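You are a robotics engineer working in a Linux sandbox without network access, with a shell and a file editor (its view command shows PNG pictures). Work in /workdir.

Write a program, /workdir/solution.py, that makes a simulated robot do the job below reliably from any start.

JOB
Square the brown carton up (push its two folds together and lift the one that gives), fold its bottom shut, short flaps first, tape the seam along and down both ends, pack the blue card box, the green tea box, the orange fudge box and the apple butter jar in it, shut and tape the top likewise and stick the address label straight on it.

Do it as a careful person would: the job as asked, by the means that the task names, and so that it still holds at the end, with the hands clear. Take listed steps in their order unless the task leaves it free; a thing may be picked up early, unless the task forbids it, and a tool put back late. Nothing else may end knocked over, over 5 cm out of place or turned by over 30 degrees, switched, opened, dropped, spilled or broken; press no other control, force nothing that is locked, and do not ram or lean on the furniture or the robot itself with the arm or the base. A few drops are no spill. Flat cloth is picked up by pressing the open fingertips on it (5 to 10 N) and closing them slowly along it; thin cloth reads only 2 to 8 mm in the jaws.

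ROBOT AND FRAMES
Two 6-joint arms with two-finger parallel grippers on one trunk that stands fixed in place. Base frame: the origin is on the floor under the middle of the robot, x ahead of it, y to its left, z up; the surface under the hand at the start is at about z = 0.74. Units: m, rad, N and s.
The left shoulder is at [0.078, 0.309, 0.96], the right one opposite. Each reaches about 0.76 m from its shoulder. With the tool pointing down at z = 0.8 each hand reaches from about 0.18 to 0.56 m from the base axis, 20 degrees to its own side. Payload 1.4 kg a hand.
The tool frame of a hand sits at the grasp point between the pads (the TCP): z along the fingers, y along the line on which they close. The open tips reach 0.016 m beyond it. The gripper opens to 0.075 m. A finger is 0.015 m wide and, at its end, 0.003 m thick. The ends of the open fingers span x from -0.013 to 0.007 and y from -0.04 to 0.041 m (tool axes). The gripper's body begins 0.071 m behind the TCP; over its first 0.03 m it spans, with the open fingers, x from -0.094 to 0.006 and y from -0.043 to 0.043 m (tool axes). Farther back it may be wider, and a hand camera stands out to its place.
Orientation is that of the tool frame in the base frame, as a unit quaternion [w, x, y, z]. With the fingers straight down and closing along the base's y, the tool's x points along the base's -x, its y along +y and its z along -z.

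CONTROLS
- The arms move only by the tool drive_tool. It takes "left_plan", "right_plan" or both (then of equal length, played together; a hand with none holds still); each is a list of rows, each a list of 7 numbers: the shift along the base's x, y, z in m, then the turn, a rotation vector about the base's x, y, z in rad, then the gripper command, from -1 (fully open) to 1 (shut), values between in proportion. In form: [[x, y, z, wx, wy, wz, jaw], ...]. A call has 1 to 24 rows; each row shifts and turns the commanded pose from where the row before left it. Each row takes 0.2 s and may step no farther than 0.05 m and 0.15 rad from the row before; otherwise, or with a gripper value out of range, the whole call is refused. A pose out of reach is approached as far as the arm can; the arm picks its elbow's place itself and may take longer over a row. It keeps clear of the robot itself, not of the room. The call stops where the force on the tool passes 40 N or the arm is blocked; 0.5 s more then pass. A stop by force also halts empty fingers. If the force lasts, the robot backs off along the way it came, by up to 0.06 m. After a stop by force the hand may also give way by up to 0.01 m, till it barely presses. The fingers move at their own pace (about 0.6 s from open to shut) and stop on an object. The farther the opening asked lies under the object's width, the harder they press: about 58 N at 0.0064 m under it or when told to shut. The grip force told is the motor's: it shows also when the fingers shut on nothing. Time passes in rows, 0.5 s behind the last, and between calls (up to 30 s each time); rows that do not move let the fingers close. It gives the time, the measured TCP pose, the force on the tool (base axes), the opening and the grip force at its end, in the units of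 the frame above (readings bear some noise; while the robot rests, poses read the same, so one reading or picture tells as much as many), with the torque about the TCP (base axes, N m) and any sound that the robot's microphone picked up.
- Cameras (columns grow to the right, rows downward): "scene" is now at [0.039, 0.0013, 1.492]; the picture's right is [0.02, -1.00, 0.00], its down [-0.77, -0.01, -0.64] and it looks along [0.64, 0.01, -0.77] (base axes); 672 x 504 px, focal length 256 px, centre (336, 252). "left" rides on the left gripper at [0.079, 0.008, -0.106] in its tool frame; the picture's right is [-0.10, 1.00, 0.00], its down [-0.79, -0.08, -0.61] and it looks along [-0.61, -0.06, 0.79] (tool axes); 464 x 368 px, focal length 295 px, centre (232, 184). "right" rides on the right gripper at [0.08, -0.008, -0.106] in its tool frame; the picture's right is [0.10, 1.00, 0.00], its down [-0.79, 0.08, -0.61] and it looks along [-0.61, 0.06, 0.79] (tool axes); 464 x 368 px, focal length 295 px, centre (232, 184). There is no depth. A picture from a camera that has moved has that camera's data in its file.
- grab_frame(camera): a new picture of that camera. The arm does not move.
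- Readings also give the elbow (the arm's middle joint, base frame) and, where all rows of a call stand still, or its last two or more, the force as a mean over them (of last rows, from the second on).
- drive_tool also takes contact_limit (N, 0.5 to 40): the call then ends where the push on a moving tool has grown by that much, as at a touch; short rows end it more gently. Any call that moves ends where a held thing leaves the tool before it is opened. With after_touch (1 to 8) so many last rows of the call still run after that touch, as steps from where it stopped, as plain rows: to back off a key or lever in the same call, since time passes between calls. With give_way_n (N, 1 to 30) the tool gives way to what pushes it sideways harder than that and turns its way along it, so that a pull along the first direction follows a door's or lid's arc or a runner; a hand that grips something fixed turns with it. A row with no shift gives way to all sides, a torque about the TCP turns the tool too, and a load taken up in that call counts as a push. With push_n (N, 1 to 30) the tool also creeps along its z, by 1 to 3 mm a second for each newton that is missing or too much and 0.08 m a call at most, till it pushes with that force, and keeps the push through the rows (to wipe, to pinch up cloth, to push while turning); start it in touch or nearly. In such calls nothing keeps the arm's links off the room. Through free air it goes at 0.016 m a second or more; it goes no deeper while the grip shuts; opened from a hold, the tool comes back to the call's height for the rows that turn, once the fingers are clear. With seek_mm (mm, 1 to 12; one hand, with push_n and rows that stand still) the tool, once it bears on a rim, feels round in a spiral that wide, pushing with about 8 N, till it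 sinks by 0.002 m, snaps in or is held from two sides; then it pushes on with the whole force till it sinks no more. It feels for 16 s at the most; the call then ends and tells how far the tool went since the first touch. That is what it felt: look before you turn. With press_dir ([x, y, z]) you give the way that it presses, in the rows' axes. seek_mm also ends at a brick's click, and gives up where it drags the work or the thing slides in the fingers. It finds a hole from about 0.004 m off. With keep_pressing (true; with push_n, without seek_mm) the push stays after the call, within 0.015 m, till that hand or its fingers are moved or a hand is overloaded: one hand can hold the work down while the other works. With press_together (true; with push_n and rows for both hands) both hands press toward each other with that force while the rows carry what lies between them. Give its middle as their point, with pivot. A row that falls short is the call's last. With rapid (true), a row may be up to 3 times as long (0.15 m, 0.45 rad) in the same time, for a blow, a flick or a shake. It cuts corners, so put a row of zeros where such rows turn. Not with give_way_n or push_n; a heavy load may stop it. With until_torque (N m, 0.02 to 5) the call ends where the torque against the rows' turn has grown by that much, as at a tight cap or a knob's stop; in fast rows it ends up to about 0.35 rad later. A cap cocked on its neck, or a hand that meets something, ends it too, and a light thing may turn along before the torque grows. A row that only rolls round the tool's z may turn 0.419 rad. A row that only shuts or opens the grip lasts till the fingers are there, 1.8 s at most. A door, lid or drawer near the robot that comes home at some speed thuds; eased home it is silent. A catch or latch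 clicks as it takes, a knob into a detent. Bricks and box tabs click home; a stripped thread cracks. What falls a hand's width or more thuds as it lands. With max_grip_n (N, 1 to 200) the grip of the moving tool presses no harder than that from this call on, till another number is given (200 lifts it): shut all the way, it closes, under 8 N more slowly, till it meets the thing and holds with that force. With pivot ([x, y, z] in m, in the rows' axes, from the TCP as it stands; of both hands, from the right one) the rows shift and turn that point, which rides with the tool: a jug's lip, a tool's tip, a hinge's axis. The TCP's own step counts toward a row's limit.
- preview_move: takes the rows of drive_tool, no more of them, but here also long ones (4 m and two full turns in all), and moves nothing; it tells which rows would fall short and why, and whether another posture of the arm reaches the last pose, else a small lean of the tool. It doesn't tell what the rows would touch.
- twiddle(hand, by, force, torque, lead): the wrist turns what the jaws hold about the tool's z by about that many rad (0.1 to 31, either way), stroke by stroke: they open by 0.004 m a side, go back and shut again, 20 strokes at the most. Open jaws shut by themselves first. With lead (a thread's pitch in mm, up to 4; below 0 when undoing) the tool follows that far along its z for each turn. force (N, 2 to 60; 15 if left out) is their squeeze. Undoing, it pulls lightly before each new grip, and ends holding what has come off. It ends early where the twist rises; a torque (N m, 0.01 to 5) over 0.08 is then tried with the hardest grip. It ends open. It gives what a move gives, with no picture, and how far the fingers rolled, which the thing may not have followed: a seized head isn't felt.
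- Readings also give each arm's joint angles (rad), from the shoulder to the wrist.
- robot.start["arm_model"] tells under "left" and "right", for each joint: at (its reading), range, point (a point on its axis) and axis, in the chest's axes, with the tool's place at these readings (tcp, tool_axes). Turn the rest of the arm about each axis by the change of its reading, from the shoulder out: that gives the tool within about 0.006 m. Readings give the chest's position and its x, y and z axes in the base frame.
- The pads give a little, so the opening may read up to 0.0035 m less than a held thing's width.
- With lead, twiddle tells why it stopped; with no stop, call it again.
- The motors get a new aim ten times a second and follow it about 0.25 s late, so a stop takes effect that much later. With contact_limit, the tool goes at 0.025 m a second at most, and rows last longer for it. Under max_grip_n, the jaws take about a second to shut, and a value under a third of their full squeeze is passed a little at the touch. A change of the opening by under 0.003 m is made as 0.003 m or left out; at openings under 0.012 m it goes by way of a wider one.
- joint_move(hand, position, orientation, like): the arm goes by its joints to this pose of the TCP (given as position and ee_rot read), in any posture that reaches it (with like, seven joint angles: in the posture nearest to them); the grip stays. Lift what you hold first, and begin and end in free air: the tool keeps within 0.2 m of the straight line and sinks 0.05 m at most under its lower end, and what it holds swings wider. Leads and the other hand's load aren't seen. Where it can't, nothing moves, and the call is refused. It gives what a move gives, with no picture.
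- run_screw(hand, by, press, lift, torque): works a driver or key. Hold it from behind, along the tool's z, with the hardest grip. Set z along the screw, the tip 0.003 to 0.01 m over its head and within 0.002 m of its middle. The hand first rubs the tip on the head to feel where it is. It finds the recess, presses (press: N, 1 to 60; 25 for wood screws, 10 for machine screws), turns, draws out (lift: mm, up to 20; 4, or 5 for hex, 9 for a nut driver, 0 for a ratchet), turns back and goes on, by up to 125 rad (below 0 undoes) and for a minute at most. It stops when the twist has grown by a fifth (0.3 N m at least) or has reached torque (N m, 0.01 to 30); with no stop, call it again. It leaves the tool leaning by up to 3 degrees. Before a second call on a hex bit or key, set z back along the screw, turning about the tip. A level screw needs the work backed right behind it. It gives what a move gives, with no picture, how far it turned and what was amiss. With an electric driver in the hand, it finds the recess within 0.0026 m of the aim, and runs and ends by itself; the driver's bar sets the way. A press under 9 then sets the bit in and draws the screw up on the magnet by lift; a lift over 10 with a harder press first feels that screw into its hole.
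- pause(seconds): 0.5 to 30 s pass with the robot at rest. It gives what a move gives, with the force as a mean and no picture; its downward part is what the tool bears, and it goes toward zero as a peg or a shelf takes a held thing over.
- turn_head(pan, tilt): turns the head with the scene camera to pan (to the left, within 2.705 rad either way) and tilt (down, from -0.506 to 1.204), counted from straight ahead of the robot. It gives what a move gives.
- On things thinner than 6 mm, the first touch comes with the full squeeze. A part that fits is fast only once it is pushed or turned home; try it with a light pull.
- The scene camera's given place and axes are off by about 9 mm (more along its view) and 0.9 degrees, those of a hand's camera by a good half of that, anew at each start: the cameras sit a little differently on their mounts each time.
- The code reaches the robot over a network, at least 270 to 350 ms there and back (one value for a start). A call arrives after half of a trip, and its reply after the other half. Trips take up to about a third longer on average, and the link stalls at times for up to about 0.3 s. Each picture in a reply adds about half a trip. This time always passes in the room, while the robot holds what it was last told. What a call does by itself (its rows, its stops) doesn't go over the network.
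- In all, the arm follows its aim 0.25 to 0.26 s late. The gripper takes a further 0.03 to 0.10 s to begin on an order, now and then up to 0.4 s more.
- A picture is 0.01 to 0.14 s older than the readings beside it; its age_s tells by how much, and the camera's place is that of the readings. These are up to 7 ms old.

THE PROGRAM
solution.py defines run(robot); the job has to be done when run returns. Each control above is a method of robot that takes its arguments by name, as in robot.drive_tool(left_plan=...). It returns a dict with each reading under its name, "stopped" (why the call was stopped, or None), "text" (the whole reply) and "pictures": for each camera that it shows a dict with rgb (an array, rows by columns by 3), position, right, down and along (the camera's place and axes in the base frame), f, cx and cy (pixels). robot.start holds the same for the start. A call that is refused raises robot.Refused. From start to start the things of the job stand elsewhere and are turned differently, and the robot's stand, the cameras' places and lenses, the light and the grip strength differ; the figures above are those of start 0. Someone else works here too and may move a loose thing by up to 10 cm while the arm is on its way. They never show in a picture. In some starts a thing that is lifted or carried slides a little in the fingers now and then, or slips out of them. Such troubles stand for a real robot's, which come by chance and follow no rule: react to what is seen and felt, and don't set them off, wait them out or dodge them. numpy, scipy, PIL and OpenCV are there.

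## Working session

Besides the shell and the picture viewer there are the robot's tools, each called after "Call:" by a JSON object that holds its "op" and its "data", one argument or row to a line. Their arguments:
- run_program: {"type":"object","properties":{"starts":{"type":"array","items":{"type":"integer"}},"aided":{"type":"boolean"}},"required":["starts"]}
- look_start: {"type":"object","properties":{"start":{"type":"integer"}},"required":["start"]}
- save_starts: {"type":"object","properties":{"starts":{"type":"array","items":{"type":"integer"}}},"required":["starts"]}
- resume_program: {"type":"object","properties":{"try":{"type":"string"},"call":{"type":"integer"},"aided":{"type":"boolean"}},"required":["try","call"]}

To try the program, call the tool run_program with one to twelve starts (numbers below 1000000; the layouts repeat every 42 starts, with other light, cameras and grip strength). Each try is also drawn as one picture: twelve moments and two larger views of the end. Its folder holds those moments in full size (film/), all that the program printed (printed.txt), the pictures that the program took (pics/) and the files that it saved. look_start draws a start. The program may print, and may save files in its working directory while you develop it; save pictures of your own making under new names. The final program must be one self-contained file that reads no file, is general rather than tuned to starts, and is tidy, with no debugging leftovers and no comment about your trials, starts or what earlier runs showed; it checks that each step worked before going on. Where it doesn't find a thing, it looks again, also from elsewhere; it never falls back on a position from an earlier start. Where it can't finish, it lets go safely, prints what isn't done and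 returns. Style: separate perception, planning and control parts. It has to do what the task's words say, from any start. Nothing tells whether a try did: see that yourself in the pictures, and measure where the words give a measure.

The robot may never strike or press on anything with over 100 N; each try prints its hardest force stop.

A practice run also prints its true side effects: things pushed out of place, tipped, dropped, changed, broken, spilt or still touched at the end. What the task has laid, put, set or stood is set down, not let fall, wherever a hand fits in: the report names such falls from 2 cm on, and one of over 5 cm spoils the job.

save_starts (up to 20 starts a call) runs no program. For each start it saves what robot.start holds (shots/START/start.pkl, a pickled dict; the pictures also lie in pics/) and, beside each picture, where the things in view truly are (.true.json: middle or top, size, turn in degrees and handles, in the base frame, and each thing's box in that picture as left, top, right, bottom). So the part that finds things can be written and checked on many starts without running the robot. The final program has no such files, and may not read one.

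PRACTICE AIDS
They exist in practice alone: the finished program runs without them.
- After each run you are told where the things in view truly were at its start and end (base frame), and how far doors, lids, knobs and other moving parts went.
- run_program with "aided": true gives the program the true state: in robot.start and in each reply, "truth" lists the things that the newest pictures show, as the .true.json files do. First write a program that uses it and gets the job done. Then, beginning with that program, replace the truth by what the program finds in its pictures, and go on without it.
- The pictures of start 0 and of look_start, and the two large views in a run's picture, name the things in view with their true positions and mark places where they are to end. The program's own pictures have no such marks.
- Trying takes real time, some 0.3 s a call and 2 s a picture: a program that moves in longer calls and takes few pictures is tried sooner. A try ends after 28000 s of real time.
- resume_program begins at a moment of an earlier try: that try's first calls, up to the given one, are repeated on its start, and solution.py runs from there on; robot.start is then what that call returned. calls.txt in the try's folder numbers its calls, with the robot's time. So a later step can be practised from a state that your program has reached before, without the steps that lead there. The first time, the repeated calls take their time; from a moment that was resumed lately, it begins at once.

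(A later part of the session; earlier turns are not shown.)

```bash
cd /workdir && ls runs/*/log.pkl | cut -d/ -f2 | cut -d_ -f1 | uniq -c | tr '\n' ' '; sed -i "s/^    L={e/    if not glob.glob(d+'\/log.pkl'): continue\n    L={e/" t_sq3.py; OMP_NUM_THREADS=1 timeout 280 python t_sq3.py 105 109 110 113 115
```

```text
      1 006       1 007       1 008       1 009       1 010       1 011       1 012       1 013       1 014       1 015       1 016       1 017       1 018       1 019       1 020       1 021       1 022       1 023       1 024       1 025       1 026       1 027       1 028       1 029       1 030       1 031       1 032       1 033       1 034       1 035       1 036       1 037       1 038       1 039       1 040       1 041       1 042       1 043       1 044       1 045       1 046       1 047       1 048       1 049       1 050       1 051       1 052       1 053      12 054       4 055       6 056       1 058       1 059       1 060       1 061       1 062       1 063       1 064       1 065       1 067       1 068       1 069       1 070       1 071       1 072       1 073       1 074       1 075       1 076       1 077       1 079       1 083       1 084       1 085       1 086       1 087       1 088       1 089       4 090       1 091       1 092      10 093       4 095       9 098       3 100       1 106       1 107       1 108       2 109      12 110       1 111       1 112      12 113       8 115 109_97 464 -276 -0 pin y28 z48,-54 | d 20,3,-6 s2 | -1.9(h6) 1.4(h8) -0.3(h1) -1.5(h-0) 0.9(h1) 0.3(h-0) -0.3(h0) 0.9(h-0) 0.9(h-0) 1.3(h0) | 
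110_102 480 -178 -6 pin y4 z48,-43 | d 33,13,-11 s2 | 2.1(h7) -2.3(h-2) -0.3(h-0) 0.6(h0) 0.3(h-0) -0.7(h0) 0.5(h0) 0.2(h-0) 1.0(h0) | 
110_102 487 -171 -6 pin y-21 z48,-43 | d 21,-2,-3 s2 | 2.9(h7) 0.7(h1) 0.0(h0) -0.5(h0) -0.3(h0) 0.2(h0) 0.0(h0) 0.0(h0) | 
110_103 450 -172 3  pin y27 z48,-42 | d 14,1,-2 s2 | 1.8(h7) 1.6(h2) 0.5(h1) -0.3(h-0) -0.5(h0) 0.0(h0) -0.1(h-0) 0.0(h0) -1.9(h-2) | 
110_104 449 -172 -1 pin y8 z48,-43 | d 13,3,-3 s2 | 1.8(h7) 1.6(h1) -0.1(h0) 0.1(h0) -0.4(h-0) 0.2(h1) 0.0(h0) 0.0(h0) | 
110_105 466 -156 -1 pin y4 z48,-43 | d 17,2,-3 s2 | 1.8(h6) 1.4(h2) 0.0(h0) 0.4(h1) -0.1(h0) -0.0(h0) 0.2(h1) 0.0(h-0) -1.2(h-1) | 
110_106 449 -147 -2 pin y-21 z48,-42 | d 18,1,-3 s2 | 1.8(h8) 1.3(h2) -0.4(h-0) -0.1(h-0) 0.4(h0) 0.1(h0) -0.8(h0) 0.2(h-0) | 
110_107 468 -201 -2 pin y5 z48,-42 | d 12,-1,-2 s2 | 2.2(h7) 1.4(h2) 0.3(h0) -0.7(h0) 0.0(h-0) 0.1(h0) 1.0(h0) 1.0(h1) 0.0(h0) | 
110_108 442 -172 -6 pin y5 z48,-43 | d 17,0,-3 s2 | 2.1(h6) 0.6(h1) 0.4(h0) -0.8(h0) -0.0(h0) -0.1(h-0) -0.3(h-0) 0.2(h0) | 
110_109 432 -127 -6 pin y25 z48,-30 | d 16,0,-3 s2 | 2.8(h7) 0.7(h0) 0.2(h-0) -0.1(h0) -0.5(h-0) 0.1(h0) 0.0(h-0) 0.0(h-0) | 
110_110 487 -197 -0 pin y27 z48,-43 | d 12,0,-2 s2 | 2.2(h8) 1.6(h2) -0.8(h0) 1.1(h1) 0.0(h-0) 0.6(h1) 0.0(h-0) -1.3(h-0) -0.1(h0) | 
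110_111 446 -171 -1 pin y8 z48,-42 | d 10,2,-1 s2 | 2.3(h7) 0.8(h1) 0.5(h0) -0.3(h0) -0.3(h0) -0.1(h-0) -0.2(h-0) 0.5(h0) -0.1(h-0) | 
110_112 446 -151 5  pin y8 z48,-42 | d 12,2,-3 s2 | 2.3(h6) 0.7(h1) 0.2(h0) 0.3(h0) -0.2(h0) 0.1(h-0) 0.7(h0) -0.1(h-0) | 
110_132 418 -271 -7 pin y27 z42,-57 | d 17,20,-5 s2 | 2.1(h6) 0.1(h2) 0.5(h1) -0.6(h-0) 0.4(h0) -0.0(h-0) 1.0(h0) -0.2(h0) -0.3(h0) | 
113_113 457 -176 -3 pin y7 z48,-43 | d 14,-1,-2 s2 | 2.8(h8) 0.9(h1) -0.3(h0) -0.7(h0) -0.1(h-0) 0.0(h0) 0.0(h0) -0.6(h-0) -0.7(h-0) | 
113_114 458 -170 0  pin y26 z48,-43 | d 16,0,-5 s2 | 2.6(h6) 0.8(h1) 0.4(h-0) 0.0(h-0) -0.0(h0) -0.4(h-0) -0.3(h0) 0.3(h0) -1.6(h-1) | 
113_115 447 -153 -1 pin y-19 z48,-42 | d 33,-6,-6 s2 | 1.1(h6) 1.3(h8) 1.1(h10) | 
113_115 453 -153 -1 pin y-18 z48,-42 | d 19,0,-2 s2 | 1.5(h7) 1.6(h2) 0.3(h0) -0.3(h0) -0.2(h0) -0.2(h-0) 0.1(h0) 0.5(h0) 0.0(h0) | 
113_116 454 -158 -1 pin y9 z48,-42 | d 13,-1,-2 s2 | 1.6(h7) 0.7(h1) -0.2(h-0) -0.5(h-0) -1.2(h-0) -0.2(h-0) -0.6(h-0) -0.6(h-0) -1.3(h-1) | 
113_117 439 -156 -0 pin y-18 z49,-42 | d 15,0,-1 s2 | 3.0(h8) 0.8(h2) -0.1(h0) 0.4(h0) 0.2(h0) 0.1(h0) 0.0(h0) 0.5(h1) -0.9(h-0) | 
113_118 457 -168 -2 pin y10 z48,-42 | d 12,-1,-3 s2 | 2.4(h7) 1.4(h2) 0.1(h1) 1.4(h1) 0.0(h0) 0.4(h-0) 0.2(h0) 0.0(h0) -1.1(h-1) | 
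113_119 455 -151 6  pin y11 z49,-42 | d 11,0,-3 s2 | 3.1(h6) 0.7(h0) 0.4(h1) 1.0(h0) 0.7(h0) 0.2(h0) 0.5(h0) -0.9(h-0) -0.2(h0) | 
113_120 422 -176 -1 pin y7 z42,-44 | d 17,21,-4 s2 | 2.1(h7) 1.0(h1) -1.0(h-0) 1.3(h1) 0.3(h1) 0.6(h0) 0.0(h-0) 0.0(h-0) | 
113_121 444 -159 -1 pin y9 z49,-43 | d 12,-1,-3 s2 | 3.4(h7) 0.2(h0) -0.1(h-0) 0.0(h0) -1.0(h-0) 0.5(h-0) 0.2(h0) -0.2(h0) | 
113_122 445 -154 5  pin y-17 z49,-42 | d 14,3,-2 s2 | 1.9(h7) 0.1(h0) 0.2(h-0) -0.4(h-0) -0.1(h0) -0.4(h-0) 0.0(h-0) 0.2(h0) -0.9(h-1) | 
113_123 462 -151 1  pin y8 z49,-43 | d 12,-1,-1 s2 | 2.4(h8) 1.1(h2) 0.1(h0) 0.1(h-0) -0.8(h-0) 0.7(h0) -0.0(h0) -0.3(h0) -0.1(h0) | 
113_174 419 -268 -7 pin y27 z42,-56 | d 54,58,-17 s2 | -1.0(h6) 3.0(h9) 0.6(h2) -1.6(h-1) 0.9(h0) -0.6(h-0) 0.1(h1) 0.5(h-1) 0.8(h-1) -0.3(h-2) 0.0(h-0) -0.2(h-0) -0.1(h0) 0.5(h-0) 0.0(h-1) | 
113_174 430 -273 -9 pin y28 z42,-57 | d 24,18,-7 s2 | -0.0(h6) 2.4(h9) 0.5(h1) -0.0(h-0) 0.0(h-0) 0.3(h0) 0.2(h-0) 0.6(h0) -0.4(h-1) | 
115_300 420 -269 -8 pin y27 z42,-56 | d 20,1,-4 s2 | 0.1(h7) 1.4(h8) -0.3(h-0) -0.4(h-0) 0.0(h-0) 0.1(h-0) 0.3(h-0) 0.3(h0) -0.3(h-0) | 
115_300 426 -270 -7 pin y28 z42,-57 | d 27,-4,-9 s2 | 1.4(h7) 0.7(h9) 1.2(h11) -0.6(h12) | 
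115_300 431 -274 -8 pin y27 z42,-57 | d 35,33,-13 s2 | 2.0(h8) 0.9(h1) -1.4(h-0) 0.1(h0) 0.1(h1) 1.1(h0) -0.0(h-1) -0.2(h1) | 
115_300 431 -274 -8 pin y29 z42,-57 | d 23,-4,-8 s2 | -0.0(h6) 1.0(h9) 0.9(h10) 8.0(h13) | 
115_302 454 -174 -5 pin y6 z48,-43 | d 20,0,-5 s2 | 1.2(h7) 2.6(h8) 0.5(h1) 0.2(h0) 0.0(h0) 0.4(h0) -0.0(h0) -0.0(h-0) -0.1(h0) | 
115_307 452 -277 -1 pin y27 z48,-55 | d 20,5,-5 s2 | 0.7(h8) 2.7(h9) 0.8(h1) -0.5(h0) -0.0(h0) -0.4(h-0) 0.0(h0) 0.0(h0) -0.3(h-1) | 
115_307 464 -273 -2 pin y6 z48,-55 | d 27,15,-8 s2 | 0.7(h9) 1.5(h9) 2.3(h3) -0.9(h0) -0.6(h0) -0.4(h0) 0.4(h-0) -0.6(h0) 0.9(h0) | 
115_311 436 -149 -6 pin y26 z48,-30 | d 13,-2,-3 s2 | 2.9(h7) 1.0(h1) 0.4(h0) 0.3(h0) -0.3(h0) -0.4(h0) 1.0(h0) -0.1(h0) -0.4(h-1) | 
115_312 489 -178 -1 pin y5 z48,-42 | d 43,18,-15 s2 | -0.1(h6) 0.9(h8) 2.0(h10) -1.3(h-2) -0.2(h-1) 0.7(h1) 0.0(h0) 0.2(h-0) 0.3(h0) 0.5(h0) | 
115_312 494 -174 -0 pin y-20 z48,-43 | d 20,0,-4 s2 | 1.8(h7) 1.5(h2) 0.3(h0) -0.7(h0) 0.1(h0) -1.4(h-1) 0.1(h1) 0.1(h0) | 
115_312 495 -170 -0 pin y-20 z48,-43 | d 39,-5,-10 s2 | 0.3(h6) 0.6(h8) 1.2(h10) -0.8(h12) | 
115_317 440 -201 -6 pin y27 z48,-42 | d 20,18,-4 s2 | 2.1(h7) 1.3(h2) -0.8(h0) 0.1(h1) 0.0(h-1) 0.3(h0) 0.5(h1) 0.1(h-1) | 
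115_342 422 -270 -7 pin y26 z42,-57 | d 38,40,-5 s2 | 2.0(h7) 1.6(h2) 0.6(h1) -0.2(h0) -0.2(h0) 0.4(h0) -0.6(h-1) 0.6(h-1) 0.1(h-2) 0.0(h-0) 0.5(h-0) 0.3(h1) 0.0(h-1) 0.0(h-0) | 
115_353 436 -148 -5 pin y27 z49,-29 | d 15,-3,-3 s2 | 3.2(h7) 0.4(h1) -0.2(h-0) -1.0(h-1) 0.6(h0) 0.1(h0) 0.5(h0) -0.2(h-0) -0.6(h-1) | 
```

```bash
cd /workdir && python - <<'E'
from ed import *
sub('80',"""        driver, amends = self.driver, NIL
        for _ in range(4):""","""        driver, amends = self.driver, NIL
        for _ in range(2):""")
E
python build.py e_job.py 115_start317 "lay the tape gun" ORACLE=False TRIES=12 "STOP='lay it on its side'"
```

```text
resume 115_start317 call 236 151726
```

Call:
{"op": "resume_program", "data": {
  "try": "115_start317",
  "call": 236,
  "aided": true
}}

```text
start 317: the program ran to its end; ended at 978 s after 223 calls; force stops 0; side effects: none; picture: runs/116_start317/film.png
truly, at the start (base frame, m): blue card box middle [0.364, -0.064, 0.75], turned -167.0 degrees; brown carton inside top [0.321, -0.268, 0.823], turned -91.0 degrees; green tea box middle [0.389, 0.038, 0.759], turned 4.0 degrees; orange fudge box middle [0.564, -0.061, 0.755], turned 156.0 degrees; apple butter jar middle [0.358, 0.206, 0.764], turned 31.0 degrees; address label middle [0.523, 0.061, 0.815], turned -58.0 degrees; brown carton back wall middle [0.364, -0.429, 0.751], turned to 178.0 degrees (shut 90.0, open 0.0); brown carton back bottom flap middle [0.272, -0.428, 0.751], turned to 0.0 degrees (shut 90.0, open 0.0); brown carton left wall middle [0.366, -0.239, 0.748], turned to 2.0 degrees (shut 90.0, open 0.0); brown carton front bottom flap middle [0.274, -0.268, 0.742], turned to 0.0 degrees (shut 90.0, open 0.0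); brown carton left bottom flap middle [0.278, -0.238, 0.748], turned to 0.0 degrees (shut 90.0, open 0.0); brown carton back top flap middle [0.455, -0.43, 0.751], turned to 0.0 degrees (shut 90.0, open 0.0); brown carton front top flap middle [0.457, -0.27, 0.742], turned to 0.0 degrees (shut 90.0, open 0.0); brown carton left top flap middle [0.453, -0.24, 0.748], turned to 0.0 degrees (shut 90.0, open 0.0); red tape gun middle [0.504, -0.659, 0.769], turned 15.0 degrees; label feeder middle [0.545, 0.075, 0.777], turned -58.0 degrees
truly, at the end (base frame, m): brown carton middle [0.385, -0.186, 0.871], turned -47.0 degrees; blue card box middle [0.467, 0.198, 0.75], turned -122.0 degrees; brown carton inside top [0.446, -0.131, 0.916], turned -47.0 degrees; green tea box middle [0.308, 0.08, 0.759], turned 49.0 degrees; orange fudge box middle [0.646, 0.165, 0.755], turned 118.0 degrees; apple butter jar middle [0.358, 0.206, 0.764], turned 31.0 degrees; address label middle [0.523, 0.061, 0.815], turned -58.0 degrees
truly, parts that move: brown carton back wall turns from 90 (shut) to 0 (open) degrees: 178 at the start, 45 to 178 on the way, 91.4 at the end; brown carton back bottom flap turns from 90 (shut) to 0 (open) degrees: 0 at the start, -2 to 90.3 on the way, 90.2 at the end; brown carton left wall turns from 90 (shut) to 0 (open) degrees: 2 at the start, 2 to 135 on the way, 88.6 at the end; brown carton front bottom flap turns from 90 (shut) to 0 (open) degrees: 0 at the start, -4.3 to 91.1 on the way, 90.2 at the end; brown carton left bottom flap turns from 90 (shut) to 0 (open) degrees: 0 at the start, 0 to 114.6 on the way, 89.9 at the end; brown carton back top flap turns from 90 (shut) to 0 (open) degrees: 0 at the start, 0 to 9.2 on the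 way, 1.4 at the end; brown carton front top flap turns from 90 (shut) to 0 (open) degrees: 0 at the start, -0.7 to 2.7 on the way, 0.8 at the end; brown carton left top flap turns from 90 (shut) to 0 (open) degrees: 0 at the start, 0 to 0.4 on the way, 0.3 at the end
```

```bash
cd /workdir && python build.py && awk 'length>120' solution.py | wc -l && wc solution.py && python -c "import ast;ast.parse(open('solution.py').read())" && grep -n -i "oracle\|truth\|open(\|pickle\|imwrite" solution.py | head; md5sum solution.py; diff solution.py solution_114.py | wc -l
```

```text
0
  3083  16669 147078 solution.py
45716f13ec2ff2a8a57ed51db81ee015  solution.py
101
```

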